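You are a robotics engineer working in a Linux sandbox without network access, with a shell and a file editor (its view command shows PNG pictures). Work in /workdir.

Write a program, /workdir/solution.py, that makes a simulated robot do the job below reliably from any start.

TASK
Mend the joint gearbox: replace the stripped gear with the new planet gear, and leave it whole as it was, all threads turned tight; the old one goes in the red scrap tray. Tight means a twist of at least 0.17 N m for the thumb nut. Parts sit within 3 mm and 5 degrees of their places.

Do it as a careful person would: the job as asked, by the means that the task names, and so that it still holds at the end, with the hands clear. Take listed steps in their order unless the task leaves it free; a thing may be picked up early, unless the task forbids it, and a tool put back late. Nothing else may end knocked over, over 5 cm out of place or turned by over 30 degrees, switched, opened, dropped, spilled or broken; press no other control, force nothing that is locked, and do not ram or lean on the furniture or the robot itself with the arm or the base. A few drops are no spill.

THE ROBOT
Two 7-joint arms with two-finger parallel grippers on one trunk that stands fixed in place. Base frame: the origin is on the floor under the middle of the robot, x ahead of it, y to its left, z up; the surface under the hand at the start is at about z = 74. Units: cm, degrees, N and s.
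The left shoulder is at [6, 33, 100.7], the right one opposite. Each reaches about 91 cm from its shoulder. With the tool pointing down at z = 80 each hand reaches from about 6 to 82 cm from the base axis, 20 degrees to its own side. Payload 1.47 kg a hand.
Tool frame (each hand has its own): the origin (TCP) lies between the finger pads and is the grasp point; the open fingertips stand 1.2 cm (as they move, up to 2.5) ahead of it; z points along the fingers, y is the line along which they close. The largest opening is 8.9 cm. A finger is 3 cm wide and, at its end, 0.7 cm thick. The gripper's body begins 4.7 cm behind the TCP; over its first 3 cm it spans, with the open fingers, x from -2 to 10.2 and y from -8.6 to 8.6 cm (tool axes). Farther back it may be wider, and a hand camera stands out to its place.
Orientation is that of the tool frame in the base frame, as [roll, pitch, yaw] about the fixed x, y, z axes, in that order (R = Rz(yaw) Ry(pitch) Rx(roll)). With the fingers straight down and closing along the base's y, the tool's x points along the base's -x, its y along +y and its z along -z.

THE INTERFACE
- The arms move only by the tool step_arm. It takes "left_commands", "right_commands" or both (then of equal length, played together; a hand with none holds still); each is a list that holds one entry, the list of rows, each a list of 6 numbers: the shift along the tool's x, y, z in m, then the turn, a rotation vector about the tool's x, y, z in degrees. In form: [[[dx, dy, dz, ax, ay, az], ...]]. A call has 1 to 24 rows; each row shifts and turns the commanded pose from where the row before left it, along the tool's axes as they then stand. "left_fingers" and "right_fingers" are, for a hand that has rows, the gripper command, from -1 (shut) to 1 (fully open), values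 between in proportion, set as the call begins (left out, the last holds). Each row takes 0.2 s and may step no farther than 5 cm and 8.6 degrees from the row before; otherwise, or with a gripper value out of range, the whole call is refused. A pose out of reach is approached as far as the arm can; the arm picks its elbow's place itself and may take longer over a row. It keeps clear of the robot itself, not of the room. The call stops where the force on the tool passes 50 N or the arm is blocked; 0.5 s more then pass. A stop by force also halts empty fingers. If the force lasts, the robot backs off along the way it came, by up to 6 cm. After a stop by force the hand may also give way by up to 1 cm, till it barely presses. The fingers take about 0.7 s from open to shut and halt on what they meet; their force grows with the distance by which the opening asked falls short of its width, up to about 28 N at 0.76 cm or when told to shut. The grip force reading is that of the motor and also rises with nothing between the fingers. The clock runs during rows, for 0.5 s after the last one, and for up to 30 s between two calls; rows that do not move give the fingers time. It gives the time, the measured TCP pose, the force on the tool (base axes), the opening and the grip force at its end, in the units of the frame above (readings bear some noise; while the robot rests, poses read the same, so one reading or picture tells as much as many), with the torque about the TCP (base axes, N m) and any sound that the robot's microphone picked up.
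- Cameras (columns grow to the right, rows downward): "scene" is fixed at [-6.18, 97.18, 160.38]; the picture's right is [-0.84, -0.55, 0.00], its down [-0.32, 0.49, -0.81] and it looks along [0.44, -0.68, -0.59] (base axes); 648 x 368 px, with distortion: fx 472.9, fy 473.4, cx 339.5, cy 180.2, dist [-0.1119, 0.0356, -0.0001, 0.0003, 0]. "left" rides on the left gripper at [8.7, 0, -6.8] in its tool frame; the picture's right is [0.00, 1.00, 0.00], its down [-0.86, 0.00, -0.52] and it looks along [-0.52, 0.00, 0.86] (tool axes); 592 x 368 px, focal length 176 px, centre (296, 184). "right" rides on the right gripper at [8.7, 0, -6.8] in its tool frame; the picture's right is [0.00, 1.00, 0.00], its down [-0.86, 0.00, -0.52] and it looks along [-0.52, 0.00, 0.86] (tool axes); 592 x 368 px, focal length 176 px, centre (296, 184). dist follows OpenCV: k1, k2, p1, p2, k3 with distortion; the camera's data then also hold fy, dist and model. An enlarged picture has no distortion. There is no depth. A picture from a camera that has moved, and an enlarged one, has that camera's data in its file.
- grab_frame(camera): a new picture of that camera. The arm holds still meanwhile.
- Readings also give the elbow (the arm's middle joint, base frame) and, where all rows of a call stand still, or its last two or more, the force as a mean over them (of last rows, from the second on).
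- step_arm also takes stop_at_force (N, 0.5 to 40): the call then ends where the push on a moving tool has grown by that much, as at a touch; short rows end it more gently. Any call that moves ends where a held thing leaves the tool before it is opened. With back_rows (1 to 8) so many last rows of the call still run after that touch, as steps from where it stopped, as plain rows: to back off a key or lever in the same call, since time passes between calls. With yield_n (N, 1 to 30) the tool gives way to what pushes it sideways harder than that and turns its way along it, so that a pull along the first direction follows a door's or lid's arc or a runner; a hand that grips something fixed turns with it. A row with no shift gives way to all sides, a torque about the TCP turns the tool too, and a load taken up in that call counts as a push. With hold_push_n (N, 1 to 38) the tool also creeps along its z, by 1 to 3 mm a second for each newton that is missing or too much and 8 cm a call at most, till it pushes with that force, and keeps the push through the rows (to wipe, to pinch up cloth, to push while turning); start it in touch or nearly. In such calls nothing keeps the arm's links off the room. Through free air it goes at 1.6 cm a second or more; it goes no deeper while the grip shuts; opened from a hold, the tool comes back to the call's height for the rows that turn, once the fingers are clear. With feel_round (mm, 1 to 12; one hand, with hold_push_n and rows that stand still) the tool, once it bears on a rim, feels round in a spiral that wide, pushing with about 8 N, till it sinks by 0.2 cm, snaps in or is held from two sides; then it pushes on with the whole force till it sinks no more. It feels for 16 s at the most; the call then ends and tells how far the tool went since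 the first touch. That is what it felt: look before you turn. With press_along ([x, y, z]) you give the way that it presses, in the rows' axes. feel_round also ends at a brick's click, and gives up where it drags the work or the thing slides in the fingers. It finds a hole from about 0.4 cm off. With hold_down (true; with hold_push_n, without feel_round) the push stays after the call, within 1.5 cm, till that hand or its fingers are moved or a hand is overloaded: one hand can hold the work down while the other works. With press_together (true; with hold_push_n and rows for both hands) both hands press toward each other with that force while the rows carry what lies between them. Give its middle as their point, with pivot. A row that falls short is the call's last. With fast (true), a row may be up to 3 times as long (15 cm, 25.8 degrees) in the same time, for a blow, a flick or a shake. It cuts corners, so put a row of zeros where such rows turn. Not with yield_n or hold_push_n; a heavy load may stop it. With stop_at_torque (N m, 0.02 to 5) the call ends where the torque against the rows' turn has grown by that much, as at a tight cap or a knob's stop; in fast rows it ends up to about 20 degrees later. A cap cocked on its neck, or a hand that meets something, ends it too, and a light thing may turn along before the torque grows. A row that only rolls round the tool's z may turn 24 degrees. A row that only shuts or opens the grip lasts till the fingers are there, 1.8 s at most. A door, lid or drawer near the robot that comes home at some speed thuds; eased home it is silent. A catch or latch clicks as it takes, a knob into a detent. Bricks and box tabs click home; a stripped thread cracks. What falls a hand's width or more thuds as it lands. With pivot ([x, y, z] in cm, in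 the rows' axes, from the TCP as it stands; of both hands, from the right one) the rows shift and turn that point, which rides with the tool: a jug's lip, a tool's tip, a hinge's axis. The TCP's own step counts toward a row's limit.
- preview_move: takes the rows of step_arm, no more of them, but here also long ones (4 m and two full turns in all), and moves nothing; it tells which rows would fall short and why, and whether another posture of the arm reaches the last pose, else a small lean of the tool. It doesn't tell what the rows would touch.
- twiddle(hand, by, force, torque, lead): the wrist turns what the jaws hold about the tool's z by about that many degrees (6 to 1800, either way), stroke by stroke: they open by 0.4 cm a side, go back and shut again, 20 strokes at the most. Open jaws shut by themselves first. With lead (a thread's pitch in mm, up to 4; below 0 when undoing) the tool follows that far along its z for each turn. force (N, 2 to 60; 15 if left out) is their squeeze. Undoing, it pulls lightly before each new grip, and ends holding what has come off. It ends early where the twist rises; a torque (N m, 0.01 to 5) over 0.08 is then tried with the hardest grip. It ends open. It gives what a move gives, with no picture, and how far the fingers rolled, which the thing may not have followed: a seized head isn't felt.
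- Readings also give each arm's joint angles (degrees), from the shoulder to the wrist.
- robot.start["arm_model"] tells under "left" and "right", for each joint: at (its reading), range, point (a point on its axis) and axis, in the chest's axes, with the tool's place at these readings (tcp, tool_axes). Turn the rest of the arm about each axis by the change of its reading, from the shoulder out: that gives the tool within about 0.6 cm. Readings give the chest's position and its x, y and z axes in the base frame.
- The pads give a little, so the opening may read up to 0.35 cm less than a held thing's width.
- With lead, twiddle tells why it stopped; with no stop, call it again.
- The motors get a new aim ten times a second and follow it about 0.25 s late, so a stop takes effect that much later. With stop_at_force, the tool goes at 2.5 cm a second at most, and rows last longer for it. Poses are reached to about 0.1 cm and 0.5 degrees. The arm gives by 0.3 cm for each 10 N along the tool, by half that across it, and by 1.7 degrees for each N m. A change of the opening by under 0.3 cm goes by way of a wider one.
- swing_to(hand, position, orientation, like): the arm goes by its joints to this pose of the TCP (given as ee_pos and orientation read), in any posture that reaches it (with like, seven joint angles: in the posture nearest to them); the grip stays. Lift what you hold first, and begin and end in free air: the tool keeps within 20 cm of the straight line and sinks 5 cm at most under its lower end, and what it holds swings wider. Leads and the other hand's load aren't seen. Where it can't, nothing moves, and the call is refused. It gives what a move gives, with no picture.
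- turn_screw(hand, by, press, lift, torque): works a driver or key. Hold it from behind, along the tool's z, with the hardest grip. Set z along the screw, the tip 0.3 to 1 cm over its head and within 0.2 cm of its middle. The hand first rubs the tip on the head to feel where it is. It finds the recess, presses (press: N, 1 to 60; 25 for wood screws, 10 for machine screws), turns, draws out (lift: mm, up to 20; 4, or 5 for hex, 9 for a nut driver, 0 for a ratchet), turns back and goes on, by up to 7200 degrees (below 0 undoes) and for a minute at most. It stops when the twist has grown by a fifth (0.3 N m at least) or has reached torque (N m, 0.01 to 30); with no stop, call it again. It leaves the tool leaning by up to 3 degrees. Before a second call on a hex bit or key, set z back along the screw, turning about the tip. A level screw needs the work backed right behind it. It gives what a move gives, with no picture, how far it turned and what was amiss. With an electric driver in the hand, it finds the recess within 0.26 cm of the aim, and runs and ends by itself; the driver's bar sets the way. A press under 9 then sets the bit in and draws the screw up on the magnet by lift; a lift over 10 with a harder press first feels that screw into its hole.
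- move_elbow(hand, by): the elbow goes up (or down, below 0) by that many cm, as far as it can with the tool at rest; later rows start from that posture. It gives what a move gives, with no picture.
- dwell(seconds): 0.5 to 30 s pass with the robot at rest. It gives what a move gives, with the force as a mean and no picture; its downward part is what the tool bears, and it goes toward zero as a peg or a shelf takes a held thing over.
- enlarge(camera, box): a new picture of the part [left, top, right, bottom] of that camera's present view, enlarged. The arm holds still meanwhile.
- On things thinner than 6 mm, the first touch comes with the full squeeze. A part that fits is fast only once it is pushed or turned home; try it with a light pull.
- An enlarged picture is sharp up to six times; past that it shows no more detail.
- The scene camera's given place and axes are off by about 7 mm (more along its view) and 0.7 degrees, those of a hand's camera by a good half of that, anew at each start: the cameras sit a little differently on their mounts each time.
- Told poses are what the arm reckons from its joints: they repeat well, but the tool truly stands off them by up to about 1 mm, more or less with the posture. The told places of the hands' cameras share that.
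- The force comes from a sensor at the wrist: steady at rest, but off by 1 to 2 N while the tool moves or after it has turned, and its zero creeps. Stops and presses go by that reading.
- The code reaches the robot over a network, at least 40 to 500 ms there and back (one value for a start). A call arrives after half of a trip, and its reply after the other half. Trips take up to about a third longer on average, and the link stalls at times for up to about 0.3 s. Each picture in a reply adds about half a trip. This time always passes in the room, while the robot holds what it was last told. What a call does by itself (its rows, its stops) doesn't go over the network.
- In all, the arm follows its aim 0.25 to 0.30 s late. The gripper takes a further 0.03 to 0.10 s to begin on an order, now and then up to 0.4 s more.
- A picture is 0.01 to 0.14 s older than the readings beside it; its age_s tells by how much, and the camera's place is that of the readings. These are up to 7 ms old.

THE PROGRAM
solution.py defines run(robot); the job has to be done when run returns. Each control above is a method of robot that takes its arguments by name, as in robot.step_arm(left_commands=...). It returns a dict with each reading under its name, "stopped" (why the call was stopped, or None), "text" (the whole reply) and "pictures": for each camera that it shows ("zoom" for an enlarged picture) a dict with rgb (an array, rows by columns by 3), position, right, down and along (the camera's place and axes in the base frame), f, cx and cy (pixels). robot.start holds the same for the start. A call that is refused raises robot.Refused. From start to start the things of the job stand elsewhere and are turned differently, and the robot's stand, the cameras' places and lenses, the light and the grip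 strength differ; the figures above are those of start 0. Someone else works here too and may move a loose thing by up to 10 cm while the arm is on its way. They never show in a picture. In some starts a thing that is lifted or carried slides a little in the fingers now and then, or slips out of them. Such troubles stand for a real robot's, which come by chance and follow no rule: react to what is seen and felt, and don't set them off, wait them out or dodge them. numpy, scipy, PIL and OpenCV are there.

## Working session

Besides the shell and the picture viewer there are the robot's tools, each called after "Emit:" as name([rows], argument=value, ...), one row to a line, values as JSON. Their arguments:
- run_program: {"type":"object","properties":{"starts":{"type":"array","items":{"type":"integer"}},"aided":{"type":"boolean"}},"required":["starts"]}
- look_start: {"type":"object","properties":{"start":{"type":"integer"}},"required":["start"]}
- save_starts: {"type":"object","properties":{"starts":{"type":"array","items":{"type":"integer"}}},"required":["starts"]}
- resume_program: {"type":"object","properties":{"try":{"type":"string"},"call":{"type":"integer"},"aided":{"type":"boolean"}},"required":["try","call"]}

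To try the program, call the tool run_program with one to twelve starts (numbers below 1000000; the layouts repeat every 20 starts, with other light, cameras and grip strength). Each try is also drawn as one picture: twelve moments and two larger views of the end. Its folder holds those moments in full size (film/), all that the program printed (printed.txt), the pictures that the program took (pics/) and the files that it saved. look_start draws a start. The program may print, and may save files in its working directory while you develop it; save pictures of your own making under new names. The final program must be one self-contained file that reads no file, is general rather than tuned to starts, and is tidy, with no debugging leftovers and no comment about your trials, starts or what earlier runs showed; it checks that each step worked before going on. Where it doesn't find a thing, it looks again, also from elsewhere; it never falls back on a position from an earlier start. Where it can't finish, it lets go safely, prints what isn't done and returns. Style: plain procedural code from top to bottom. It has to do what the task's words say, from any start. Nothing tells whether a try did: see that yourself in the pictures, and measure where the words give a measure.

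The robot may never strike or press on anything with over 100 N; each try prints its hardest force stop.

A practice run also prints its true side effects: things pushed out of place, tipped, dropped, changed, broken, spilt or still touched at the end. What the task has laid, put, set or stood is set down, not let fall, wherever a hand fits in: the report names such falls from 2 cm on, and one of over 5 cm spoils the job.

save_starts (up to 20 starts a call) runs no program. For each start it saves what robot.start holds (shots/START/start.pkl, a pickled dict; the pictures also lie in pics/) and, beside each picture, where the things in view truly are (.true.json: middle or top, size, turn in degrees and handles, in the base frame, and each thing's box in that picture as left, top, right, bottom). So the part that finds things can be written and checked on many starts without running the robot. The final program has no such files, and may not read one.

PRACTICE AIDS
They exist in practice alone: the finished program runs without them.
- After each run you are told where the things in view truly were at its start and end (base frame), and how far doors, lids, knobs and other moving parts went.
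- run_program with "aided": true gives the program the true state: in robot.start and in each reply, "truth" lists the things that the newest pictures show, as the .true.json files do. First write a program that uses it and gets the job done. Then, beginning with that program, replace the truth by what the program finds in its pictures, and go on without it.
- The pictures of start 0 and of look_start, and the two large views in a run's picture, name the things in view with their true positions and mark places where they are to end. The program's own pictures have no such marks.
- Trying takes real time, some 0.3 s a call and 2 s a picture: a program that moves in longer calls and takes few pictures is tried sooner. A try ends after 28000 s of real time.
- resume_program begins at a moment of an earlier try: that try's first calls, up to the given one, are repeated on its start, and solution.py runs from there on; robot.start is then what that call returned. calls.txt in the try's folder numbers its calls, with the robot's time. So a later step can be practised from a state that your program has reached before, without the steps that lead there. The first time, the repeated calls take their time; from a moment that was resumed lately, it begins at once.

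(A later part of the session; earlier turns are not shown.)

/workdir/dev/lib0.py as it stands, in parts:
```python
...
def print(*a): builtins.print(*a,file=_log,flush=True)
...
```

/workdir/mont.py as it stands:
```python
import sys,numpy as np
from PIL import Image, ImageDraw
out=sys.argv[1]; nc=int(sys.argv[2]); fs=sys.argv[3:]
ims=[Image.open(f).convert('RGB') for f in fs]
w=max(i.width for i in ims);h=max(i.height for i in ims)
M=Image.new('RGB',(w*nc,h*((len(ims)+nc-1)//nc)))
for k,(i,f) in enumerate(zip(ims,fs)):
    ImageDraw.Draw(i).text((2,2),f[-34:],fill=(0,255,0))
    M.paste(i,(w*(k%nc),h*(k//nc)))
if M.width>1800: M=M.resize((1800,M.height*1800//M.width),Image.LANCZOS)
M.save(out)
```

Emit:
run_program(starts=[0,1,2,3,4,5,7,8,9,10,14,17], aided=true)

```text
start 0: the program crashed; ended at 339 s after 158 calls; force stops 1, the hardest at 50 N; side effects: none; picture: runs/007_start0/film.png
truly, at the start (base frame, cm): joint motor middle [38.3, 16.8, 78.2], turned -92.0 degrees; ring gear middle [38.3, 16.8, 78.9], turned -2.0 degrees; sun gear middle [38.3, 16.8, 79.6], turned -92.0 degrees; planet gear middle [42.4, 16.7, 79.6], turned -2.0 degrees; planet gear middle [43.9, 0.9, 75.3], turned 56.0 degrees; planet gear middle [36.1, 13.4, 79.6], turned -122.0 degrees; keeper plate middle [39.3, 16.8, 81.9], turned -92.0 degrees; thumb nut middle [42.3, 16.7, 82.4], turned -92.0 degrees; thumb nut middle [36.4, 20.4, 82.4], turned -92.0 degrees; thumb nut middle [36.1, 13.4, 82.4], turned -92.0 degrees; stripped gear middle [36.4, 20.4, 79.6], turned 118.0 degrees; red scrap tray top [54.1, 11.7, 74.4], turned 91.0 degrees; scrap tray middle [54.1, 11.7, 75.5], turned 91.0 degrees; gearbox leaflet middle [73.2, 5.9, 87.3], turned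 -95.0 degrees; orange plug middle [39.4, -26.9, 74.7], turned 0.0 degrees
truly, at the end (base frame, cm): joint motor middle [41.8, 18.6, 78.2], turned -94.0 degrees; ring gear middle [41.8, 18.6, 78.9], turned -10.0 degrees; sun gear middle [41.8, 18.6, 79.6], turned -74.0 degrees; planet gear middle [45.9, 18.3, 79.6], turned -20.0 degrees; planet gear middle [43.9, 0.9, 75.3], turned 56.0 degrees; planet gear middle [39.5, 15.2, 79.6], turned -141.0 degrees; keeper plate middle [42.9, 18.5, 81.9], turned -94.0 degrees; thumb nut middle [35.5, -1.8, 74.9], turned -155.0 degrees; thumb nut middle [51.7, 22.8, 74.9], turned -31.0 degrees; thumb nut middle [39.6, 15.2, 82.5], turned -32.0 degrees; stripped gear middle [40.0, 22.2, 79.6], turned 100.0 degrees; red scrap tray top [54.9, 11.7, 74.4], turned 87.0 degrees; orange plug middle [39.4, -26.9, 74.7], turned 0.0 degrees; red plug middle [33.2, -26.9, 74.7], turned 0.0 degrees; black plug middle [27.0, -26.9, 74.6], turned 0.0 degrees
Traceback (most recent call last):
  File "solution.py", line 156, in run
    tray=np.array(T['scrap tray'][0]['centre'][:2])
                  ~^^^^^^^^^^^^^^
KeyError: 'scrap tray'

start 1: the program crashed; ended at 22 s after 17 calls; force stops 0; side effects: none; picture: runs/007_start1/film.png
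truly, at the start (base frame, cm): joint motor middle [36.5, -3.5, 78.2], turned -81.0 degrees; ring gear middle [36.5, -3.5, 78.9], turned 9.0 degrees; sun gear middle [36.5, -3.5, 79.6], turned -81.0 degrees; planet gear middle [40.5, -2.9, 79.6], turned 9.0 degrees; planet gear middle [50.7, -22.8, 75.3], turned -2.0 degrees; planet gear middle [35.0, -7.3, 79.6], turned -111.0 degrees; keeper plate middle [37.5, -3.3, 81.9], turned -81.0 degrees; thumb nut middle [40.5, -2.9, 82.4], turned -81.0 degrees; thumb nut middle [34.0, -0.3, 82.4], turned -81.0 degrees; thumb nut middle [35.0, -7.3, 82.4], turned -81.0 degrees; stripped gear middle [34.0, -0.4, 79.6], turned 129.0 degrees; red scrap tray top [46.5, 15.5, 74.4], turned -90.0 degrees; scrap tray middle [46.5, 15.5, 75.5], turned -90.0 degrees; gearbox leaflet middle [75.0, -1.3, 87.3], turned -92.0 degrees; orange plug middle [39.4, -36.9, 74.7], turned 0.0 degrees; red plug middle [33.2, -36.9, 74.7], turned 0.0 degrees
truly, at the end (base frame, cm): joint motor middle [36.5, -3.5, 78.2], turned -81.0 degrees; ring gear middle [36.5, -3.5, 78.9], turned 9.0 degrees; sun gear middle [36.5, -3.5, 79.6], turned -81.0 degrees; planet gear middle [40.5, -2.9, 79.6], turned 9.0 degrees; planet gear middle [50.7, -22.8, 75.3], turned -2.0 degrees; planet gear middle [35.0, -7.3, 79.6], turned -111.0 degrees; keeper plate middle [37.5, -3.3, 81.9], turned -81.0 degrees; thumb nut middle [40.5, -2.9, 82.4], turned -81.0 degrees; thumb nut middle [34.0, -0.3, 82.4], turned -81.0 degrees; thumb nut middle [35.0, -7.3, 82.4], turned -81.0 degrees; stripped gear middle [34.0, -0.4, 79.6], turned 129.0 degrees; red scrap tray top [46.5, 15.5, 74.4], turned -90.0 degrees; scrap tray middle [46.5, 15.5, 75.5], turned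 -90.0 degrees; orange plug middle [39.4, -36.9, 74.7], turned 0.0 degrees; red plug middle [33.2, -36.9, 74.7], turned 0.0 degrees; black plug middle [27.0, -36.9, 74.6], turned 0.0 degrees
Traceback (most recent call last):
  File "solution.py", line 108, in run
    op=np.array(T['orange plug'][0]['centre'])
                ~^^^^^^^^^^^^^^^
KeyError: 'orange plug'

start 2: the program crashed; ended at 21 s after 17 calls; force stops 0; side effects: none; picture: runs/007_start2/film.png
truly, at the start (base frame, cm): joint motor middle [44.7, 2.2, 78.2], turned -107.0 degrees; ring gear middle [44.7, 2.2, 78.9], turned -17.0 degrees; sun gear middle [44.7, 2.2, 79.6], turned -107.0 degrees; planet gear middle [48.6, 1.0, 79.6], turned -17.0 degrees; planet gear middle [27.3, -10.0, 75.3], turned -16.0 degrees; planet gear middle [41.7, -0.5, 79.6], turned -137.0 degrees; keeper plate middle [45.7, 1.9, 81.9], turned -107.0 degrees; thumb nut middle [48.5, 1.0, 82.4], turned -107.0 degrees; thumb nut middle [43.8, 6.2, 82.4], turned -107.0 degrees; thumb nut middle [41.7, -0.5, 82.4], turned -107.0 degrees; stripped gear middle [43.8, 6.1, 79.6], turned 103.0 degrees; red scrap tray top [46.5, 20.5, 74.4], turned -90.0 degrees; scrap tray middle [46.5, 20.5, 75.5], turned -90.0 degrees; orange plug middle [39.4, -31.9, 74.7], turned 0.0 degrees; red plug middle [33.2, -31.9, 74.7], turned 0.0 degrees; black plug middle [27.0, -31.9, 74.6], turned 0.0 degrees
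truly, at the end (base frame, cm): joint motor middle [44.7, 2.2, 78.2], turned -107.0 degrees; ring gear middle [44.7, 2.2, 78.9], turned -17.0 degrees; sun gear middle [44.7, 2.2, 79.6], turned -107.0 degrees; planet gear middle [48.6, 1.0, 79.6], turned -17.0 degrees; planet gear middle [27.3, -10.0, 75.3], turned -16.0 degrees; planet gear middle [41.7, -0.5, 79.6], turned -137.0 degrees; keeper plate middle [45.7, 1.9, 81.9], turned -107.0 degrees; thumb nut middle [48.5, 1.0, 82.4], turned -107.0 degrees; thumb nut middle [43.8, 6.2, 82.4], turned -107.0 degrees; thumb nut middle [41.7, -0.5, 82.4], turned -107.0 degrees; stripped gear middle [43.8, 6.1, 79.6], turned 103.0 degrees; red scrap tray top [46.5, 20.5, 74.4], turned -90.0 degrees; scrap tray middle [46.5, 20.5, 75.5], turned -90.0 degrees; gearbox leaflet middle [74.0, 4.9, 87.3], turned -93.0 degrees; orange plug middle [39.4, -31.9, 74.7], turned 0.0 degrees; red plug middle [33.2, -31.9, 74.7], turned 0.0 degrees
Traceback (most recent call last):
  File "solution.py", line 108, in run
    op=np.array(T['orange plug'][0]['centre'])
                ~^^^^^^^^^^^^^^^
KeyError: 'orange plug'

start 3: the program crashed; ended at 26 s after 17 calls; force stops 0; side effects: none; picture: runs/007_start3/film.png
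truly, at the start (base frame, cm): joint motor middle [50.2, -4.7, 78.2], turned -62.0 degrees; ring gear middle [50.2, -4.7, 78.9], turned 28.0 degrees; sun gear middle [50.2, -4.7, 79.6], turned -62.0 degrees; planet gear middle [53.8, -2.7, 79.6], turned 28.0 degrees; planet gear middle [48.7, -26.9, 75.3], turned 119.0 degrees; planet gear middle [50.1, -8.7, 79.6], turned -92.0 degrees; keeper plate middle [51.1, -4.2, 81.9], turned -62.0 degrees; thumb nut middle [53.8, -2.8, 82.4], turned -62.0 degrees; thumb nut middle [46.7, -2.5, 82.4], turned -62.0 degrees; thumb nut middle [50.1, -8.7, 82.4], turned -62.0 degrees; stripped gear middle [46.8, -2.6, 79.6], turned 148.0 degrees; red scrap tray top [51.5, 15.5, 74.4], turned -90.0 degrees; orange plug middle [44.4, -36.9, 74.7], turned 0.0 degrees; scrap tray middle [51.5, 15.5, 75.5], turned -90.0 degrees; red plug middle [38.2, -36.9, 74.7], turned 0.0 degrees; black plug middle [32.0, -36.9, 74.6], turned 0.0 degrees
truly, at the end (base frame, cm): joint motor middle [50.2, -4.7, 78.2], turned -62.0 degrees; ring gear middle [50.2, -4.7, 78.9], turned 28.0 degrees; sun gear middle [50.2, -4.7, 79.6], turned -62.0 degrees; planet gear middle [53.8, -2.7, 79.6], turned 28.0 degrees; planet gear middle [48.7, -26.9, 75.3], turned 119.0 degrees; planet gear middle [50.1, -8.7, 79.6], turned -92.0 degrees; keeper plate middle [51.1, -4.2, 81.9], turned -62.0 degrees; thumb nut middle [53.8, -2.8, 82.4], turned -62.0 degrees; thumb nut middle [46.7, -2.5, 82.4], turned -62.0 degrees; thumb nut middle [50.1, -8.7, 82.4], turned -62.0 degrees; stripped gear middle [46.8, -2.6, 79.6], turned 148.0 degrees; red scrap tray top [51.5, 15.5, 74.4], turned -90.0 degrees; gearbox leaflet middle [74.1, -4.8, 87.3], turned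 -92.0 degrees; scrap tray middle [51.5, 15.5, 75.5], turned -90.0 degrees; orange plug middle [44.4, -36.9, 74.7], turned 0.0 degrees; red plug middle [38.2, -36.9, 74.7], turned 0.0 degrees
Traceback (most recent call last):
  File "solution.py", line 107, in run
    tray=np.array(T['scrap tray'][0]['centre'][:2])
                  ~^^^^^^^^^^^^^^
KeyError: 'scrap tray'

start 4: the program crashed; ended at 25 s after 17 calls; force stops 0; side effects: none; picture: runs/007_start4/film.png
truly, at the start (base frame, cm): joint motor middle [41.2, -14.7, 78.2], turned -106.0 degrees; ring gear middle [41.2, -14.7, 78.9], turned -16.0 degrees; sun gear middle [41.2, -14.7, 79.6], turned -106.0 degrees; planet gear middle [45.1, -15.8, 79.6], turned -16.0 degrees; planet gear middle [56.3, -7.3, 75.3], turned -73.0 degrees; planet gear middle [38.2, -17.5, 79.6], turned -136.0 degrees; keeper plate middle [42.2, -15.0, 81.9], turned -106.0 degrees; thumb nut middle [45.1, -15.8, 82.4], turned -106.0 degrees; thumb nut middle [40.2, -10.8, 82.4], turned -106.0 degrees; thumb nut middle [38.3, -17.5, 82.4], turned -106.0 degrees; stripped gear middle [40.2, -10.9, 79.6], turned 104.0 degrees; red scrap tray top [56.5, 10.5, 74.4], turned -90.0 degrees; scrap tray middle [56.5, 10.5, 75.5], turned -90.0 degrees; black plug middle [37.0, -41.9, 74.6], turned 0.0 degrees; red plug middle [43.2, -41.9, 74.7], turned 0.0 degrees; orange plug middle [49.4, -41.9, 74.7], turned 0.0 degrees
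truly, at the end (base frame, cm): joint motor middle [41.2, -14.7, 78.2], turned -106.0 degrees; ring gear middle [41.2, -14.7, 78.9], turned -16.0 degrees; sun gear middle [41.2, -14.7, 79.6], turned -106.0 degrees; planet gear middle [45.1, -15.8, 79.6], turned -16.0 degrees; planet gear middle [56.3, -7.3, 75.3], turned -73.0 degrees; planet gear middle [38.2, -17.5, 79.6], turned -136.0 degrees; keeper plate middle [42.2, -15.0, 81.9], turned -106.0 degrees; thumb nut middle [45.1, -15.8, 82.4], turned -106.0 degrees; thumb nut middle [40.2, -10.8, 82.4], turned -106.0 degrees; thumb nut middle [38.3, -17.5, 82.4], turned -106.0 degrees; stripped gear middle [40.2, -10.9, 79.6], turned 104.0 degrees; red scrap tray top [56.5, 10.5, 74.4], turned -90.0 degrees; red plug middle [43.2, -41.9, 74.7], turned 0.0 degrees; black plug middle [37.0, -41.9, 74.6], turned 0.0 degrees; orange plug middle [49.4, -41.9, 74.7], turned 0.0 degrees; scrap tray middle [56.5, 10.5, 75.5], turned -90.0 degrees
Traceback (most recent call last):
  File "solution.py", line 107, in run
    tray=np.array(T['scrap tray'][0]['centre'][:2])
                  ~^^^^^^^^^^^^^^
KeyError: 'scrap tray'

start 5: the program crashed; ended at 25 s after 17 calls; force stops 0; side effects: none; picture: runs/007_start5/film.png
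truly, at the start (base frame, cm): joint motor middle [50.7, -9.2, 78.2], turned -80.0 degrees; ring gear middle [50.7, -9.2, 78.9], turned 10.0 degrees; sun gear middle [50.7, -9.2, 79.6], turned -80.0 degrees; planet gear middle [54.7, -8.5, 79.6], turned 10.0 degrees; planet gear middle [40.5, -28.1, 75.3], turned 144.0 degrees; planet gear middle [49.3, -13.0, 79.6], turned -110.0 degrees; keeper plate middle [51.8, -9.0, 81.9], turned -80.0 degrees; thumb nut middle [54.7, -8.5, 82.4], turned -80.0 degrees; thumb nut middle [48.1, -6.1, 82.4], turned -80.0 degrees; thumb nut middle [49.3, -13.0, 82.4], turned -80.0 degrees; stripped gear middle [48.2, -6.1, 79.6], turned 130.0 degrees; red scrap tray top [56.5, 10.5, 74.4], turned -90.0 degrees; scrap tray middle [56.5, 10.5, 75.5], turned -90.0 degrees; black plug middle [37.0, -41.9, 74.6], turned 0.0 degrees; red plug middle [43.2, -41.9, 74.7], turned 0.0 degrees; orange plug middle [49.4, -41.9, 74.7], turned 0.0 degrees
truly, at the end (base frame, cm): joint motor middle [50.7, -9.2, 78.2], turned -80.0 degrees; ring gear middle [50.7, -9.2, 78.9], turned 10.0 degrees; sun gear middle [50.7, -9.2, 79.6], turned -80.0 degrees; planet gear middle [54.7, -8.5, 79.6], turned 10.0 degrees; planet gear middle [40.5, -28.1, 75.3], turned 144.0 degrees; planet gear middle [49.3, -13.0, 79.6], turned -110.0 degrees; keeper plate middle [51.8, -9.0, 81.9], turned -80.0 degrees; thumb nut middle [54.7, -8.5, 82.4], turned -80.0 degrees; thumb nut middle [48.1, -6.1, 82.4], turned -80.0 degrees; thumb nut middle [49.3, -13.0, 82.4], turned -80.0 degrees; stripped gear middle [48.2, -6.1, 79.6], turned 130.0 degrees; red scrap tray top [56.5, 10.5, 74.4], turned -90.0 degrees; scrap tray middle [56.5, 10.5, 75.5], turned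 -90.0 degrees; gearbox leaflet middle [75.7, -8.1, 87.3], turned -98.0 degrees; orange plug middle [49.4, -41.9, 74.7], turned 0.0 degrees; red plug middle [43.2, -41.9, 74.7], turned 0.0 degrees
Traceback (most recent call last):
  File "solution.py", line 107, in run
    tray=np.array(T['scrap tray'][0]['centre'][:2])
                  ~^^^^^^^^^^^^^^
KeyError: 'scrap tray'

start 7: the program crashed; ended at 25 s after 17 calls; force stops 0; side effects: none; picture: runs/007_start7/film.png
truly, at the start (base frame, cm): joint motor middle [36.7, -10.0, 78.2], turned -132.0 degrees; ring gear middle [36.7, -10.0, 78.9], turned -42.0 degrees; sun gear middle [36.7, -10.0, 79.6], turned -132.0 degrees; planet gear middle [39.7, -12.7, 79.6], turned -42.0 degrees; planet gear middle [60.1, -15.6, 75.3], turned -107.0 degrees; planet gear middle [32.8, -11.3, 79.6], turned -162.0 degrees; keeper plate middle [37.5, -10.7, 81.9], turned -132.0 degrees; thumb nut middle [39.7, -12.7, 82.4], turned -132.0 degrees; thumb nut middle [37.6, -6.1, 82.4], turned -132.0 degrees; thumb nut middle [32.9, -11.3, 82.4], turned -132.0 degrees; stripped gear middle [37.6, -6.1, 79.6], turned 78.0 degrees; red scrap tray top [46.5, 10.5, 74.4], turned -90.0 degrees; orange plug middle [39.4, -41.9, 74.7], turned 0.0 degrees; red plug middle [33.2, -41.9, 74.7], turned 0.0 degrees; black plug middle [27.0, -41.9, 74.6], turned 0.0 degrees; scrap tray middle [46.5, 10.5, 75.5], turned -90.0 degrees
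truly, at the end (base frame, cm): joint motor middle [36.7, -10.0, 78.2], turned -132.0 degrees; ring gear middle [36.7, -10.0, 78.9], turned -42.0 degrees; sun gear middle [36.7, -10.0, 79.6], turned -132.0 degrees; planet gear middle [39.7, -12.7, 79.6], turned -42.0 degrees; planet gear middle [60.1, -15.6, 75.3], turned -107.0 degrees; planet gear middle [32.8, -11.3, 79.6], turned -162.0 degrees; keeper plate middle [37.5, -10.7, 81.9], turned -132.0 degrees; thumb nut middle [39.7, -12.7, 82.4], turned -132.0 degrees; thumb nut middle [37.6, -6.1, 82.4], turned -132.0 degrees; thumb nut middle [32.9, -11.3, 82.4], turned -132.0 degrees; stripped gear middle [37.6, -6.1, 79.6], turned 78.0 degrees; red scrap tray top [46.5, 10.5, 74.4], turned -90.0 degrees; scrap tray middle [46.5, 10.5, 75.5], turned -90.0 degrees; orange plug middle [39.4, -41.9, 74.7], turned 0.0 degrees; red plug middle [33.2, -41.9, 74.7], turned 0.0 degrees; black plug middle [27.0, -41.9, 74.6], turned 0.0 degrees
Traceback (most recent call last):
  File "solution.py", line 108, in run
    op=np.array(T['orange plug'][0]['centre'])
                ~^^^^^^^^^^^^^^^
KeyError: 'orange plug'

start 8: the program crashed; ended at 28 s after 17 calls; force stops 0; side effects: none; picture: runs/007_start8/film.png
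truly, at the start (base frame, cm): joint motor middle [51.6, -14.5, 78.2], turned -98.0 degrees; ring gear middle [51.6, -14.5, 78.9], turned -8.0 degrees; sun gear middle [51.6, -14.5, 79.6], turned -98.0 degrees; planet gear middle [55.6, -15.1, 79.6], turned -8.0 degrees; planet gear middle [32.8, -19.3, 75.3], turned 140.0 degrees; planet gear middle [49.1, -17.8, 79.6], turned -128.0 degrees; keeper plate middle [52.6, -14.7, 81.9], turned -98.0 degrees; thumb nut middle [55.6, -15.1, 82.4], turned -98.0 degrees; thumb nut middle [50.0, -10.8, 82.4], turned -98.0 degrees; thumb nut middle [49.1, -17.7, 82.4], turned -98.0 degrees; stripped gear middle [50.1, -10.9, 79.6], turned 112.0 degrees; red scrap tray top [31.4, -4.9, 74.4], turned -44.0 degrees; scrap tray middle [31.4, -4.9, 75.5], turned -44.0 degrees; gearbox leaflet middle [73.9, -6.3, 87.3], turned -92.0 degrees; red plug middle [33.2, -41.9, 74.7], turned 0.0 degrees; orange plug middle [39.4, -41.9, 74.7], turned 0.0 degrees
truly, at the end (base frame, cm): joint motor middle [51.6, -14.5, 78.2], turned -98.0 degrees; ring gear middle [51.6, -14.5, 78.9], turned -8.0 degrees; sun gear middle [51.6, -14.5, 79.6], turned -98.0 degrees; planet gear middle [55.6, -15.1, 79.6], turned -8.0 degrees; planet gear middle [32.8, -19.3, 75.3], turned 140.0 degrees; planet gear middle [49.1, -17.8, 79.6], turned -128.0 degrees; keeper plate middle [52.6, -14.7, 81.9], turned -98.0 degrees; thumb nut middle [55.6, -15.1, 82.4], turned -98.0 degrees; thumb nut middle [50.0, -10.8, 82.4], turned -98.0 degrees; thumb nut middle [49.1, -17.7, 82.4], turned -98.0 degrees; stripped gear middle [50.1, -10.9, 79.6], turned 112.0 degrees; red scrap tray top [31.4, -4.9, 74.4], turned -44.0 degrees; gearbox leaflet middle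 [73.9, -6.3, 87.3], turned -92.0 degrees; scrap tray middle [31.4, -4.9, 75.5], turned -44.0 degrees; orange plug middle [39.4, -41.9, 74.7], turned 0.0 degrees; red plug middle [33.2, -41.9, 74.7], turned 0.0 degrees
Traceback (most recent call last):
  File "solution.py", line 108, in run
    op=np.array(T['orange plug'][0]['centre'])
                ~^^^^^^^^^^^^^^^
KeyError: 'orange plug'

start 9: the program crashed; ended at 24 s after 17 calls; force stops 0; side effects: none; picture: runs/007_start9/film.png
truly, at the start (base frame, cm): joint motor middle [30.1, -5.6, 78.2], turned -84.0 degrees; ring gear middle [30.1, -5.6, 78.9], turned 6.0 degrees; sun gear middle [30.1, -5.6, 79.6], turned -84.0 degrees; planet gear middle [34.1, -5.2, 79.6], turned 6.0 degrees; planet gear middle [50.8, -8.2, 75.3], turned -137.0 degrees; planet gear middle [28.5, -9.4, 79.6], turned -114.0 degrees; keeper plate middle [31.1, -5.5, 81.9], turned -84.0 degrees; thumb nut middle [34.1, -5.2, 82.4], turned -84.0 degrees; thumb nut middle [27.7, -2.4, 82.4], turned -84.0 degrees; thumb nut middle [28.5, -9.4, 82.4], turned -84.0 degrees; stripped gear middle [27.7, -2.4, 79.6], turned 126.0 degrees; red scrap tray top [46.5, 5.5, 74.4], turned -90.0 degrees; scrap tray middle [46.5, 5.5, 75.5], turned -90.0 degrees; orange plug middle [39.4, -46.9, 74.7], turned 0.0 degrees; gearbox leaflet middle [72.4, -11.2, 87.3], turned -78.0 degrees; red plug middle [33.2, -46.9, 74.7], turned 0.0 degrees
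truly, at the end (base frame, cm): joint motor middle [30.1, -5.6, 78.2], turned -84.0 degrees; ring gear middle [30.1, -5.6, 78.9], turned 6.0 degrees; sun gear middle [30.1, -5.6, 79.6], turned -84.0 degrees; planet gear middle [34.1, -5.2, 79.6], turned 6.0 degrees; planet gear middle [50.8, -8.2, 75.3], turned -137.0 degrees; planet gear middle [28.5, -9.4, 79.6], turned -114.0 degrees; keeper plate middle [31.1, -5.5, 81.9], turned -84.0 degrees; thumb nut middle [34.1, -5.2, 82.4], turned -84.0 degrees; thumb nut middle [27.7, -2.4, 82.4], turned -84.0 degrees; thumb nut middle [28.5, -9.4, 82.4], turned -84.0 degrees; stripped gear middle [27.7, -2.4, 79.6], turned 126.0 degrees; red scrap tray top [46.5, 5.5, 74.4], turned -90.0 degrees; scrap tray middle [46.5, 5.5, 75.5], turned -90.0 degrees; gearbox leaflet middle [72.4, -11.2, 87.3], turned -78.0 degrees; red plug middle [33.2, -46.9, 74.7], turned 0.0 degrees; orange plug middle [39.4, -46.9, 74.7], turned 0.0 degrees
Traceback (most recent call last):
  File "solution.py", line 108, in run
    op=np.array(T['orange plug'][0]['centre'])
                ~^^^^^^^^^^^^^^^
KeyError: 'orange plug'

start 10: the program crashed; ended at 25 s after 17 calls; force stops 0; side effects: none; picture: runs/007_start10/film.png
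truly, at the start (base frame, cm): joint motor middle [38.2, -15.3, 78.2], turned -64.0 degrees; ring gear middle [38.2, -15.3, 78.9], turned 26.0 degrees; sun gear middle [38.2, -15.3, 79.6], turned -64.0 degrees; planet gear middle [41.8, -13.5, 79.6], turned 26.0 degrees; planet gear middle [56.0, -24.7, 75.3], turned -120.0 degrees; planet gear middle [37.9, -19.4, 79.6], turned -94.0 degrees; keeper plate middle [39.1, -14.9, 81.9], turned -64.0 degrees; thumb nut middle [41.8, -13.5, 82.4], turned -64.0 degrees; thumb nut middle [34.8, -13.1, 82.4], turned -64.0 degrees; thumb nut middle [37.9, -19.4, 82.4], turned -64.0 degrees; stripped gear middle [34.9, -13.1, 79.6], turned 146.0 degrees; red scrap tray top [51.5, 5.5, 74.4], turned -90.0 degrees; orange plug middle [44.4, -46.9, 74.7], turned 0.0 degrees; red plug middle [38.2, -46.9, 74.7], turned 0.0 degrees; scrap tray middle [51.5, 5.5, 75.5], turned -90.0 degrees; black plug middle [32.0, -46.9, 74.6], turned 0.0 degrees
truly, at the end (base frame, cm): joint motor middle [38.2, -15.3, 78.2], turned -64.0 degrees; ring gear middle [38.2, -15.3, 78.9], turned 26.0 degrees; sun gear middle [38.2, -15.3, 79.6], turned -64.0 degrees; planet gear middle [41.8, -13.5, 79.6], turned 26.0 degrees; planet gear middle [56.0, -24.7, 75.3], turned -120.0 degrees; planet gear middle [37.9, -19.4, 79.6], turned -94.0 degrees; keeper plate middle [39.1, -14.9, 81.9], turned -64.0 degrees; thumb nut middle [41.8, -13.5, 82.4], turned -64.0 degrees; thumb nut middle [34.8, -13.1, 82.4], turned -64.0 degrees; thumb nut middle [37.9, -19.4, 82.4], turned -64.0 degrees; stripped gear middle [34.9, -13.1, 79.6], turned 146.0 degrees; red scrap tray top [51.5, 5.5, 74.4], turned -90.0 degrees; scrap tray middle [51.5, 5.5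, 75.5], turned -90.0 degrees; red plug middle [38.2, -46.9, 74.7], turned 0.0 degrees; orange plug middle [44.4, -46.9, 74.7], turned 0.0 degrees; gearbox leaflet middle [75.2, -17.0, 87.3], turned -92.0 degrees
Traceback (most recent call last):
  File "solution.py", line 108, in run
    op=np.array(T['orange plug'][0]['centre'])
                ~^^^^^^^^^^^^^^^
KeyError: 'orange plug'

start 14: the program crashed; ended at 33 s after 18 calls; force stops 0; side effects: none; picture: runs/007_start14/film.png
truly, at the start (base frame, cm): joint motor middle [32.7, -17.7, 78.2], turned -78.0 degrees; ring gear middle [32.7, -17.7, 78.9], turned 12.0 degrees; sun gear middle [32.7, -17.7, 79.6], turned -78.0 degrees; planet gear middle [36.6, -16.8, 79.6], turned 12.0 degrees; planet gear middle [54.1, -23.9, 75.3], turned -122.0 degrees; planet gear middle [31.4, -21.6, 79.6], turned -108.0 degrees; keeper plate middle [33.7, -17.5, 81.9], turned -78.0 degrees; thumb nut middle [36.6, -16.8, 82.4], turned -78.0 degrees; thumb nut middle [29.9, -14.7, 82.4], turned -78.0 degrees; thumb nut middle [31.4, -21.6, 82.4], turned -78.0 degrees; stripped gear middle [30.0, -14.8, 79.6], turned 132.0 degrees; red scrap tray top [50.9, -3.9, 74.4], turned 83.0 degrees; scrap tray middle [50.9, -3.9, 75.5], turned 83.0 degrees; orange plug middle [39.4, -36.9, 74.7], turned 0.0 degrees; red plug middle [33.2, -36.9, 74.7], turned 0.0 degrees; gearbox leaflet middle [71.1, -1.0, 87.3], turned -89.0 degrees
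truly, at the end (base frame, cm): joint motor middle [32.7, -17.7, 78.2], turned -78.0 degrees; ring gear middle [32.7, -17.7, 78.9], turned 12.0 degrees; sun gear middle [32.7, -17.7, 79.6], turned -78.0 degrees; planet gear middle [36.6, -16.8, 79.6], turned 12.0 degrees; planet gear middle [54.1, -23.9, 75.3], turned -122.0 degrees; planet gear middle [31.4, -21.6, 79.6], turned -108.0 degrees; keeper plate middle [33.7, -17.5, 81.9], turned -78.0 degrees; thumb nut middle [36.6, -16.8, 82.4], turned -78.0 degrees; thumb nut middle [29.9, -14.7, 82.4], turned -78.0 degrees; thumb nut middle [31.4, -21.6, 82.4], turned -78.0 degrees; stripped gear middle [30.0, -14.8, 79.6], turned 132.0 degrees; red scrap tray top [50.9, -3.9, 74.4], turned 83.0 degrees; red plug middle [33.2, -36.9, 74.7], turned 0.0 degrees; black plug middle [27.0, -36.9, 74.6], turned 0.0 degrees; orange plug middle [39.4, -36.9, 74.7], turned 0.0 degrees; scrap tray middle [50.9, -3.9, 75.5], turned 83.0 degrees
Traceback (most recent call last):
  File "solution.py", line 108, in run
    op=np.array(T['orange plug'][0]['centre'])
                ~^^^^^^^^^^^^^^^
KeyError: 'orange plug'

start 17: the program crashed; ended at 24 s after 17 calls; force stops 0; side effects: none; picture: runs/007_start17/film.png
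truly, at the start (base frame, cm): joint motor middle [30.8, -6.1, 78.2], turned -94.0 degrees; ring gear middle [30.8, -6.1, 78.9], turned -4.0 degrees; sun gear middle [30.8, -6.1, 79.6], turned -94.0 degrees; planet gear middle [34.9, -6.4, 79.6], turned -4.0 degrees; planet gear middle [54.1, -10.7, 75.3], turned 118.0 degrees; planet gear middle [28.6, -9.5, 79.6], turned -124.0 degrees; keeper plate middle [31.9, -6.2, 81.9], turned -94.0 degrees; thumb nut middle [34.9, -6.4, 82.4], turned -94.0 degrees; thumb nut middle [29.0, -2.5, 82.4], turned -94.0 degrees; thumb nut middle [28.6, -9.5, 82.4], turned -94.0 degrees; stripped gear middle [29.1, -2.6, 79.6], turned 116.0 degrees; red scrap tray top [51.7, 7.3, 74.4], turned -145.0 degrees; scrap tray middle [51.7, 7.3, 75.5], turned -145.0 degrees; orange plug middle [39.4, -31.9, 74.7], turned 0.0 degrees; red plug middle [33.2, -31.9, 74.7], turned 0.0 degrees; black plug middle [27.0, -31.9, 74.6], turned 0.0 degrees
truly, at the end (base frame, cm): joint motor middle [30.8, -6.1, 78.2], turned -94.0 degrees; ring gear middle [30.8, -6.1, 78.9], turned -4.0 degrees; sun gear middle [30.8, -6.1, 79.6], turned -94.0 degrees; planet gear middle [34.9, -6.4, 79.6], turned -4.0 degrees; planet gear middle [54.1, -10.7, 75.3], turned 118.0 degrees; planet gear middle [28.6, -9.5, 79.6], turned -124.0 degrees; keeper plate middle [31.9, -6.2, 81.9], turned -94.0 degrees; thumb nut middle [34.9, -6.4, 82.4], turned -94.0 degrees; thumb nut middle [29.0, -2.5, 82.4], turned -94.0 degrees; thumb nut middle [28.6, -9.5, 82.4], turned -94.0 degrees; stripped gear middle [29.1, -2.6, 79.6], turned 116.0 degrees; red scrap tray top [51.7, 7.3, 74.4], turned -145.0 degrees; scrap tray middle [51.7, 7.3, 75.5], turned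 -145.0 degrees; red plug middle [33.2, -31.9, 74.7], turned 0.0 degrees; black plug middle [27.0, -31.9, 74.6], turned 0.0 degrees; orange plug middle [39.4, -31.9, 74.7], turned 0.0 degrees
Traceback (most recent call last):
  File "solution.py", line 108, in run
    op=np.array(T['orange plug'][0]['centre'])
                ~^^^^^^^^^^^^^^^
KeyError: 'orange plug'
```

```bash
cd /workdir; grep -n "joint \|stopped" runs/007_start0/log.txt | sed -E "s/\('(ring|sun|planet|keeper|stripp|scrap)[^)]*\),? ?//g" | cut -c1-260 | tail -22; python3 mont.py /tmp/a.png 4 $(for s in 0 1 2 3 4 5 7 8 9 10 14 17; do ls runs/007_start$s/pics/*zoom*.png | sed -n "$((s%6+2))p"; done)
```

```text
57:   T [('joint ', [38.3, 16.8, 78.2], -92.0, 0), ('thumb ', [35.5, -1.8, 74.9], -155.0, 0), ('thumb ', [36.4, 20.4, 82.4], -92.0, 0), ('thumb ', [36.1, 13.4, 82.4], -92.0, 0), ]
83:   T [('joint ', [38.3, 16.8, 78.2], -92.0, 0), ('thumb ', [35.5, -1.8, 74.9], -155.0, 0), ('thumb ', [36.2, 20.4, 86.1], 148.0, 0), ('thumb ', [36.1, 13.4, 82.4], -92.0, 0), ]
86:[51.4 23.1 76. ]-154 192.4 [50.36, 22.79, 77.04] [-180.0, 0.1, 37.2] F [0.2, 0.2, 0.4] M [-0.05, 0.02, 0.01] w 2.37 27.9 j 45.8 19.1 stopped in row 9 (right hand): the force on the tool changed by as much as was asked; the commanded pose now lies on the row
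90:   T [('joint ', [38.3, 16.8, 78.2], -92.0, 0), ('thumb ', [35.5, -1.8, 74.9], -155.0, 0), ('thumb ', [50.4, 22.8, 74.9], -28.0, 0), ('thumb ', [36.1, 13.4, 82.4], -92.0, 0), ]
93:   T [('joint ', [38.3, 16.8, 78.2], -92.0, 0), ('thumb ', [35.5, -1.8, 74.9], -155.0, 0), ('thumb ', [50.4, 22.8, 74.9], -28.0, 0), ('thumb ', [36.1, 13.4, 82.4], -100.0, 0), ]
95:grip 203.7 [36.38, 12.24, 82.06] [179.9, 0.1, -89.1] F [-5.8, -4.2, 4.0] M [-0.01, -0.23, -0.21] w 2.73 27.9 j 60.3 143.2 stops so far: 1, the hardest at 50 N stopped in row 1 (right hand): the force on the tool passed its limit at 50 N (the readings are fr
119:   T [('joint ', [41.5, 18.4, 78.2], -91.0, 0), ('thumb ', [35.5, -1.8, 74.9], -155.0, 0), ('thumb ', [51.1, 22.8, 74.9], -31.0, 0), ('thumb ', [39.4, 15.0, 82.5], -26.0, 0), ]
122:[39.4 -6.9 76. ]93 288.1 [39.72, -6.81, 76.47] [180.0, 0.5, -87.4] F [0.3, 0.0, 0.5] M [-0.01, 0.06, 0.0] w 0.0 22.9 j 18.8 131.5 stops so far: 1, the hardest at 50 N stopped in row 11 (right hand): the force on the tool changed by as much as was asked; th
127:   T [('joint ', [41.5, 18.4, 78.2], -91.0, 0), ('thumb ', [35.5, -1.8, 74.9], -155.0, 0), ('thumb ', [51.1, 22.8, 74.9], -31.0, 0), ('thumb ', [39.4, 15.0, 82.5], -26.0, 0), ]
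129:   T [('joint ', [41.5, 18.4, 78.2], -91.0, 0), ('thumb ', [35.5, -1.8, 74.9], -155.0, 0), ('thumb ', [51.1, 22.8, 74.9], -31.0, 0), ('thumb ', [39.4, 15.0, 82.5], -26.0, 0), ]
132:   T [('joint ', [41.5, 18.4, 78.2], -91.0, 0), ('thumb ', [35.5, -1.8, 74.9], -155.0, 0), ('thumb ', [51.1, 22.8, 74.9], -31.0, 0), ('thumb ', [39.4, 15.0, 82.5], -26.0, 0), ]
133:[41.5  18.45 88.  ]-2 309.2 [41.55, 18.65, 87.56] [179.2, 0.5, 178.2] F [0.5, -0.5, -0.4] M [0.16, 0.07, -0.03] w 0.0 20.3 j 13.3 -96.0 stops so far: 1, the hardest at 50 N stopped in row 9 (right hand): the held thing left the tool; the commanded pose is 
134:   T [('joint ', [41.4, 18.3, 78.2], -91.0, 0), ('thumb ', [35.5, -1.8, 74.9], -155.0, 0), ('thumb ', [51.1, 22.8, 74.9], -31.0, 0), ('thumb ', [39.3, 14.8, 82.5], -26.0, 0), ]
137:   T [('joint ', [41.4, 18.3, 78.2], -91.0, 0), ('thumb ', [35.5, -1.8, 74.9], -155.0, 0), ('thumb ', [51.1, 22.8, 74.9], -31.0, 0), ('thumb ', [39.3, 14.8, 82.5], -26.0, 0), ]
138:[27.4  3.1 76. ]47 316.6 [27.33, 3.14, 76.44] [179.8, -0.2, -132.8] F [0.0, -0.3, 0.5] M [0.02, -0.02, -0.01] w 0.0 20.5 j -17.2 -122.2 stops so far: 1, the hardest at 50 N stopped in row 13 (right hand): the force on the tool changed by as much as was ask
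142:   T [('joint ', [41.4, 18.3, 78.2], -91.0, 0), ('thumb ', [35.5, -1.8, 74.9], -155.0, 0), ('thumb ', [51.1, 22.8, 74.9], -31.0, 0), ('thumb ', [39.3, 14.8, 82.5], -26.0, 0), ]
144:   T [('joint ', [41.4, 18.3, 78.2], -91.0, 0), ('thumb ', [35.5, -1.8, 74.9], -155.0, 0), ('thumb ', [51.1, 22.8, 74.9], -31.0, 0), ('thumb ', [39.3, 14.8, 82.5], -26.0, 0), ]
148:[39.868 22.078 89.   ]293 332.6 [39.83, 22.69, 87.81] [179.0, -0.9, 113.3] F [-0.3, 0.2, -1.1] M [-0.16, -0.12, 0.02] w 0.0 20.2 j 26.1 -34.1 stops so far: 1, the hardest at 50 N stopped in row 11 (right hand): the held thing left the tool; the commanded p
149:   T [('joint ', [41.8, 18.6, 78.2], -94.0, 0), ('thumb ', [35.5, -1.8, 74.9], -155.0, 0), ('thumb ', [51.7, 22.8, 74.9], -31.0, 0), ('thumb ', [39.6, 15.2, 82.5], -32.0, 0), ]
151:   T [('joint ', [41.8, 18.6, 78.2], -94.0, 0), ('thumb ', [35.5, -1.8, 74.9], -155.0, 0), ('thumb ', [51.7, 22.8, 74.9], -31.0, 0), ('thumb ', [39.6, 15.2, 82.5], -32.0, 0), ]
153:   T [('joint ', [41.8, 18.6, 78.2], -94.0, 0), ('thumb ', [35.5, -1.8, 74.9], -155.0, 0), ('thumb ', [51.7, 22.8, 74.9], -31.0, 0), ('thumb ', [39.6, 15.2, 82.5], -32.0, 0), ]
155:   T [('joint ', [41.8, 18.6, 78.2], -94.0, 0), ('thumb ', [35.5, -1.8, 74.9], -155.0, 0), ('thumb ', [51.7, 22.8, 74.9], -31.0, 0), ('thumb ', [39.6, 15.2, 82.5], -32.0, 0), ]
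```

View /tmp/a.png

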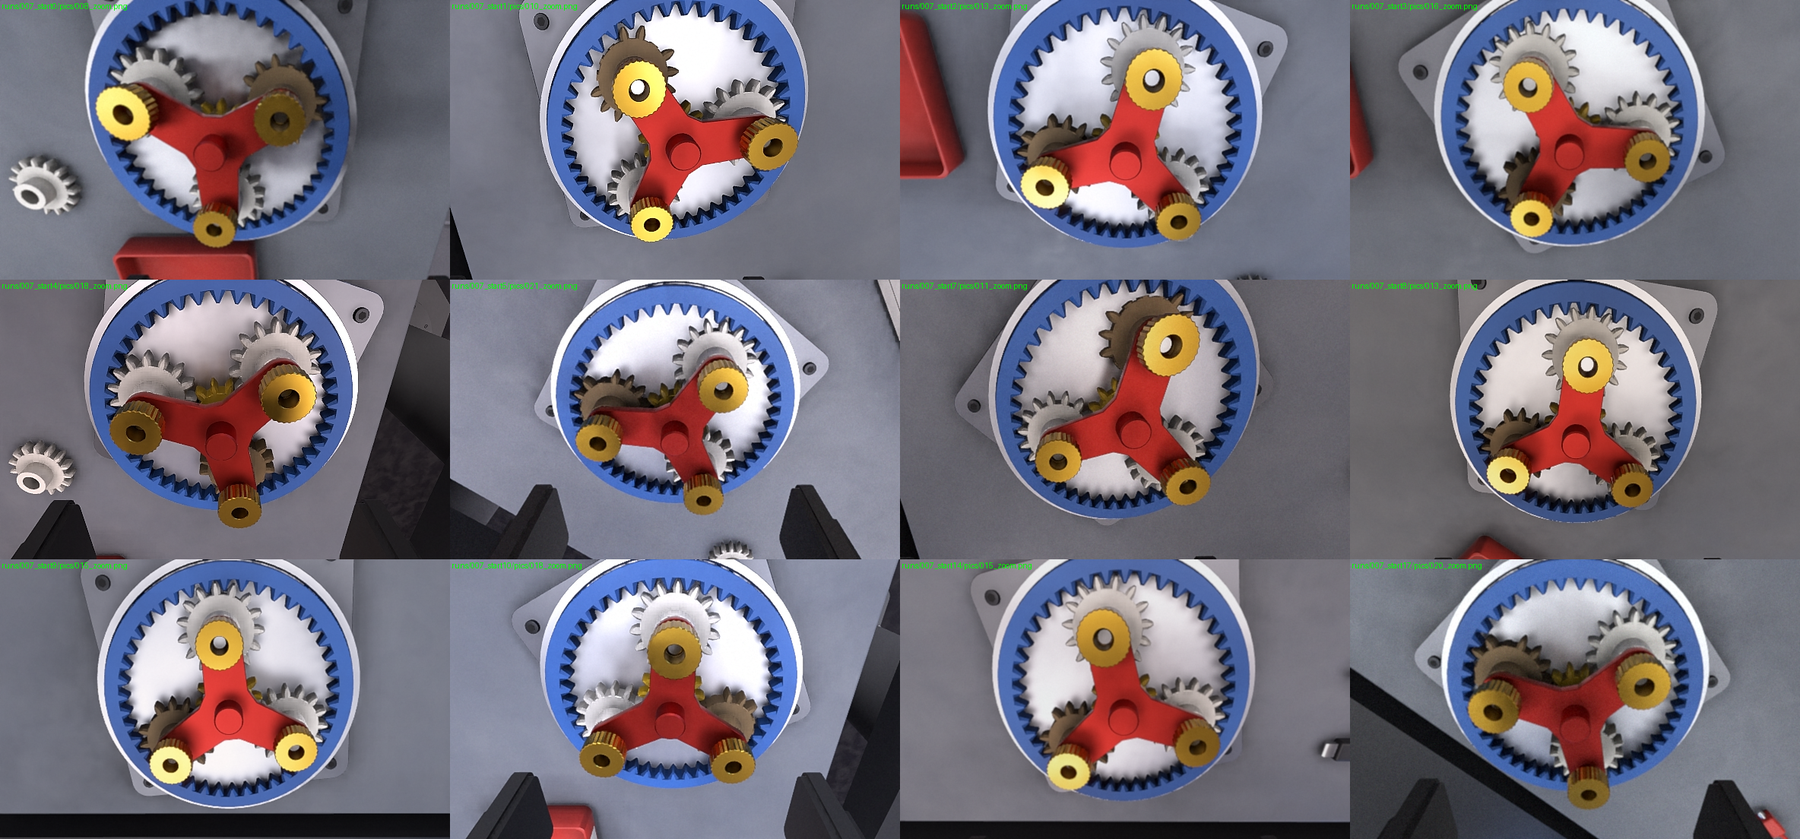

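```bash
cd /workdir; sed -n 84,95p runs/007_start0/log.txt | grep -v "  T " | sed -E 's/ M \[[^]]*\]//' | cut -c1-330; grep -hv "  T " runs/007_start14/log.txt | sed -E 's/ F .* w / w /' | cut -c1-200; python3 - <<'E'
import pickle,glob,numpy as np
np.set_printoptions(precision=3,suppress=True)
for s in [0,3,5]:
    v=[]
    for f in sorted(glob.glob(f'runs/007_start{s}/shot*')):
        d=pickle.load(open(f,'rb'));p,R=d['pose'];P=d['pic']
        v.append(np.r_[R.T@(P['position']-p),R.T@P['along']])
    print(np.mean(v,0),np.std(v,0))
E
```

```text
[51.4 23.1 88. ]-154 188.5 [50.35, 22.8, 88.11] [179.9, 0.1, 37.1] F [-0.1, 0.2, -0.4] w 2.37 28.0 j 47.3 18.2
[51.4 23.1 78. ]-154 189.8 [50.49, 22.83, 78.51] [180.0, -0.2, 37.2] F [-0.3, 0.2, 1.2] w 2.37 28.0 j 45.6 19.1
[51.4 23.1 76. ]-154 192.4 [50.36, 22.79, 77.04] [-180.0, 0.1, 37.2] F [0.2, 0.2, 0.4] w 2.37 27.9 j 45.8 19.1 stopped in row 9 (right hand): the force on the tool changed by as much as was asked; the commanded pose now lies on the row's line, as far along as the tool got
grip 193.5 [50.35, 22.79, 77.03] [-180.0, 0.1, 37.2] F [0.3, 0.2, -0.1] w 3.96 0.1 j 45.8 19.1
[51.4 23.1 90. ]-154 195.0 [50.97, 22.91, 85.67] [179.9, -0.2, 29.5] F [0.3, 0.4, -0.9] w 3.96 0.0 j 49.5 23.5
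[35.594 15.529 91.   ]-154 197.2 [35.67, 14.2, 86.66] [-180.0, -0.2, 29.4] F [0.6, 0.4, 0.1] w 3.96 0.0 j 45.0 33.3
[36.129 13.365 88.   ]-154 199.0 [36.13, 12.63, 84.02] [-179.4, -0.4, 29.8] F [-1.8, 7.2, 3.1] w 3.51 4.3 j 43.4 31.5
roll 118 200.8 [36.37, 12.14, 83.62] [-179.8, 0.3, -89.2] F [0.1, 0.2, 0.0] w 3.36 0.1 j 60.6 143.5
[36.129 13.365 84.4  ]87 202.7 [36.56, 12.21, 81.94] [179.5, 0.3, -89.0] F [-6.1, -12.5, 33.1] w 3.57 5.5 j 59.9 142.4
grip 203.7 [36.38, 12.24, 82.06] [179.9, 0.1, -89.1] F [-5.8, -4.2, 4.0] w 2.73 27.9 j 60.3 143.2 stops so far: 1, the hardest at 50 N stopped in row 1 (right hand): the force on the tool passed its limit at 50 N (the readings are from after the stop); the commanded pose is now the measured one
[ 32.  44. 110.] 3.6 [32.0, 44.01, 110.04] [180.0, 0.0, 180.0] w 8.88 0.1 j 35.2 -171.4
[ 38.  -6. 113.]0 14.1 [37.95, -6.0, 112.87] [-179.9, 0.1, -179.8] w 8.88 0.0 j 28.2 -141.6
[ 35.657 -17.714 101.   ]0 15.9 [35.62, -17.67, 100.89] [-180.0, 0.2, 180.0] w 8.88 0.1 j 23.0 -154.3
[ 35.657 -13.714  91.   ]0 17.3 [35.66, -13.67, 90.87] [-179.8, 0.0, -180.0] w 8.88 0.1 j 25.4 -149.0
[ 28.657 -20.714  91.   ]-90 20.6 [28.69, -20.68, 90.9] [-179.9, 0.0, 89.9] w 8.88 0.0 j 9.4 -73.8
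[ 29.657 -17.714  91.   ]-180 23.8 [29.74, -17.69, 90.89] [-179.9, -0.2, 0.2] w 8.88 0.0 j -10.1 6.5
[ 32.657 -17.714  99.   ]-180 25.4 [32.7, -17.73, 98.9] [-179.9, -0.1, 0.3] w 8.88 0.0 j -15.0 6.2
[ 32.657 -17.714  89.   ]-270 28.6 [32.74, -17.74, 88.91] [179.9, 0.1, -89.8] w 8.88 0.0 j -34.3 81.4
[ 32.657 -17.714  89.   ]-135 32.9 [32.67, -17.67, 88.96] [180.0, -0.1, 45.3] w 8.88 0.0 j -8.9 -35.1
[ 8.649  0.002 -6.778 -0.517 -0.001  0.856] [0.052 0.056 0.054 0.001 0.002 0.001]
[ 8.667  0.009 -6.767 -0.517  0.001  0.856] [0.043 0.056 0.028 0.001 0.001 0.001]
[ 8.512  0.005 -6.493 -0.517  0.     0.856] [0.032 0.035 0.024 0.001 0.001 0.   ]
```

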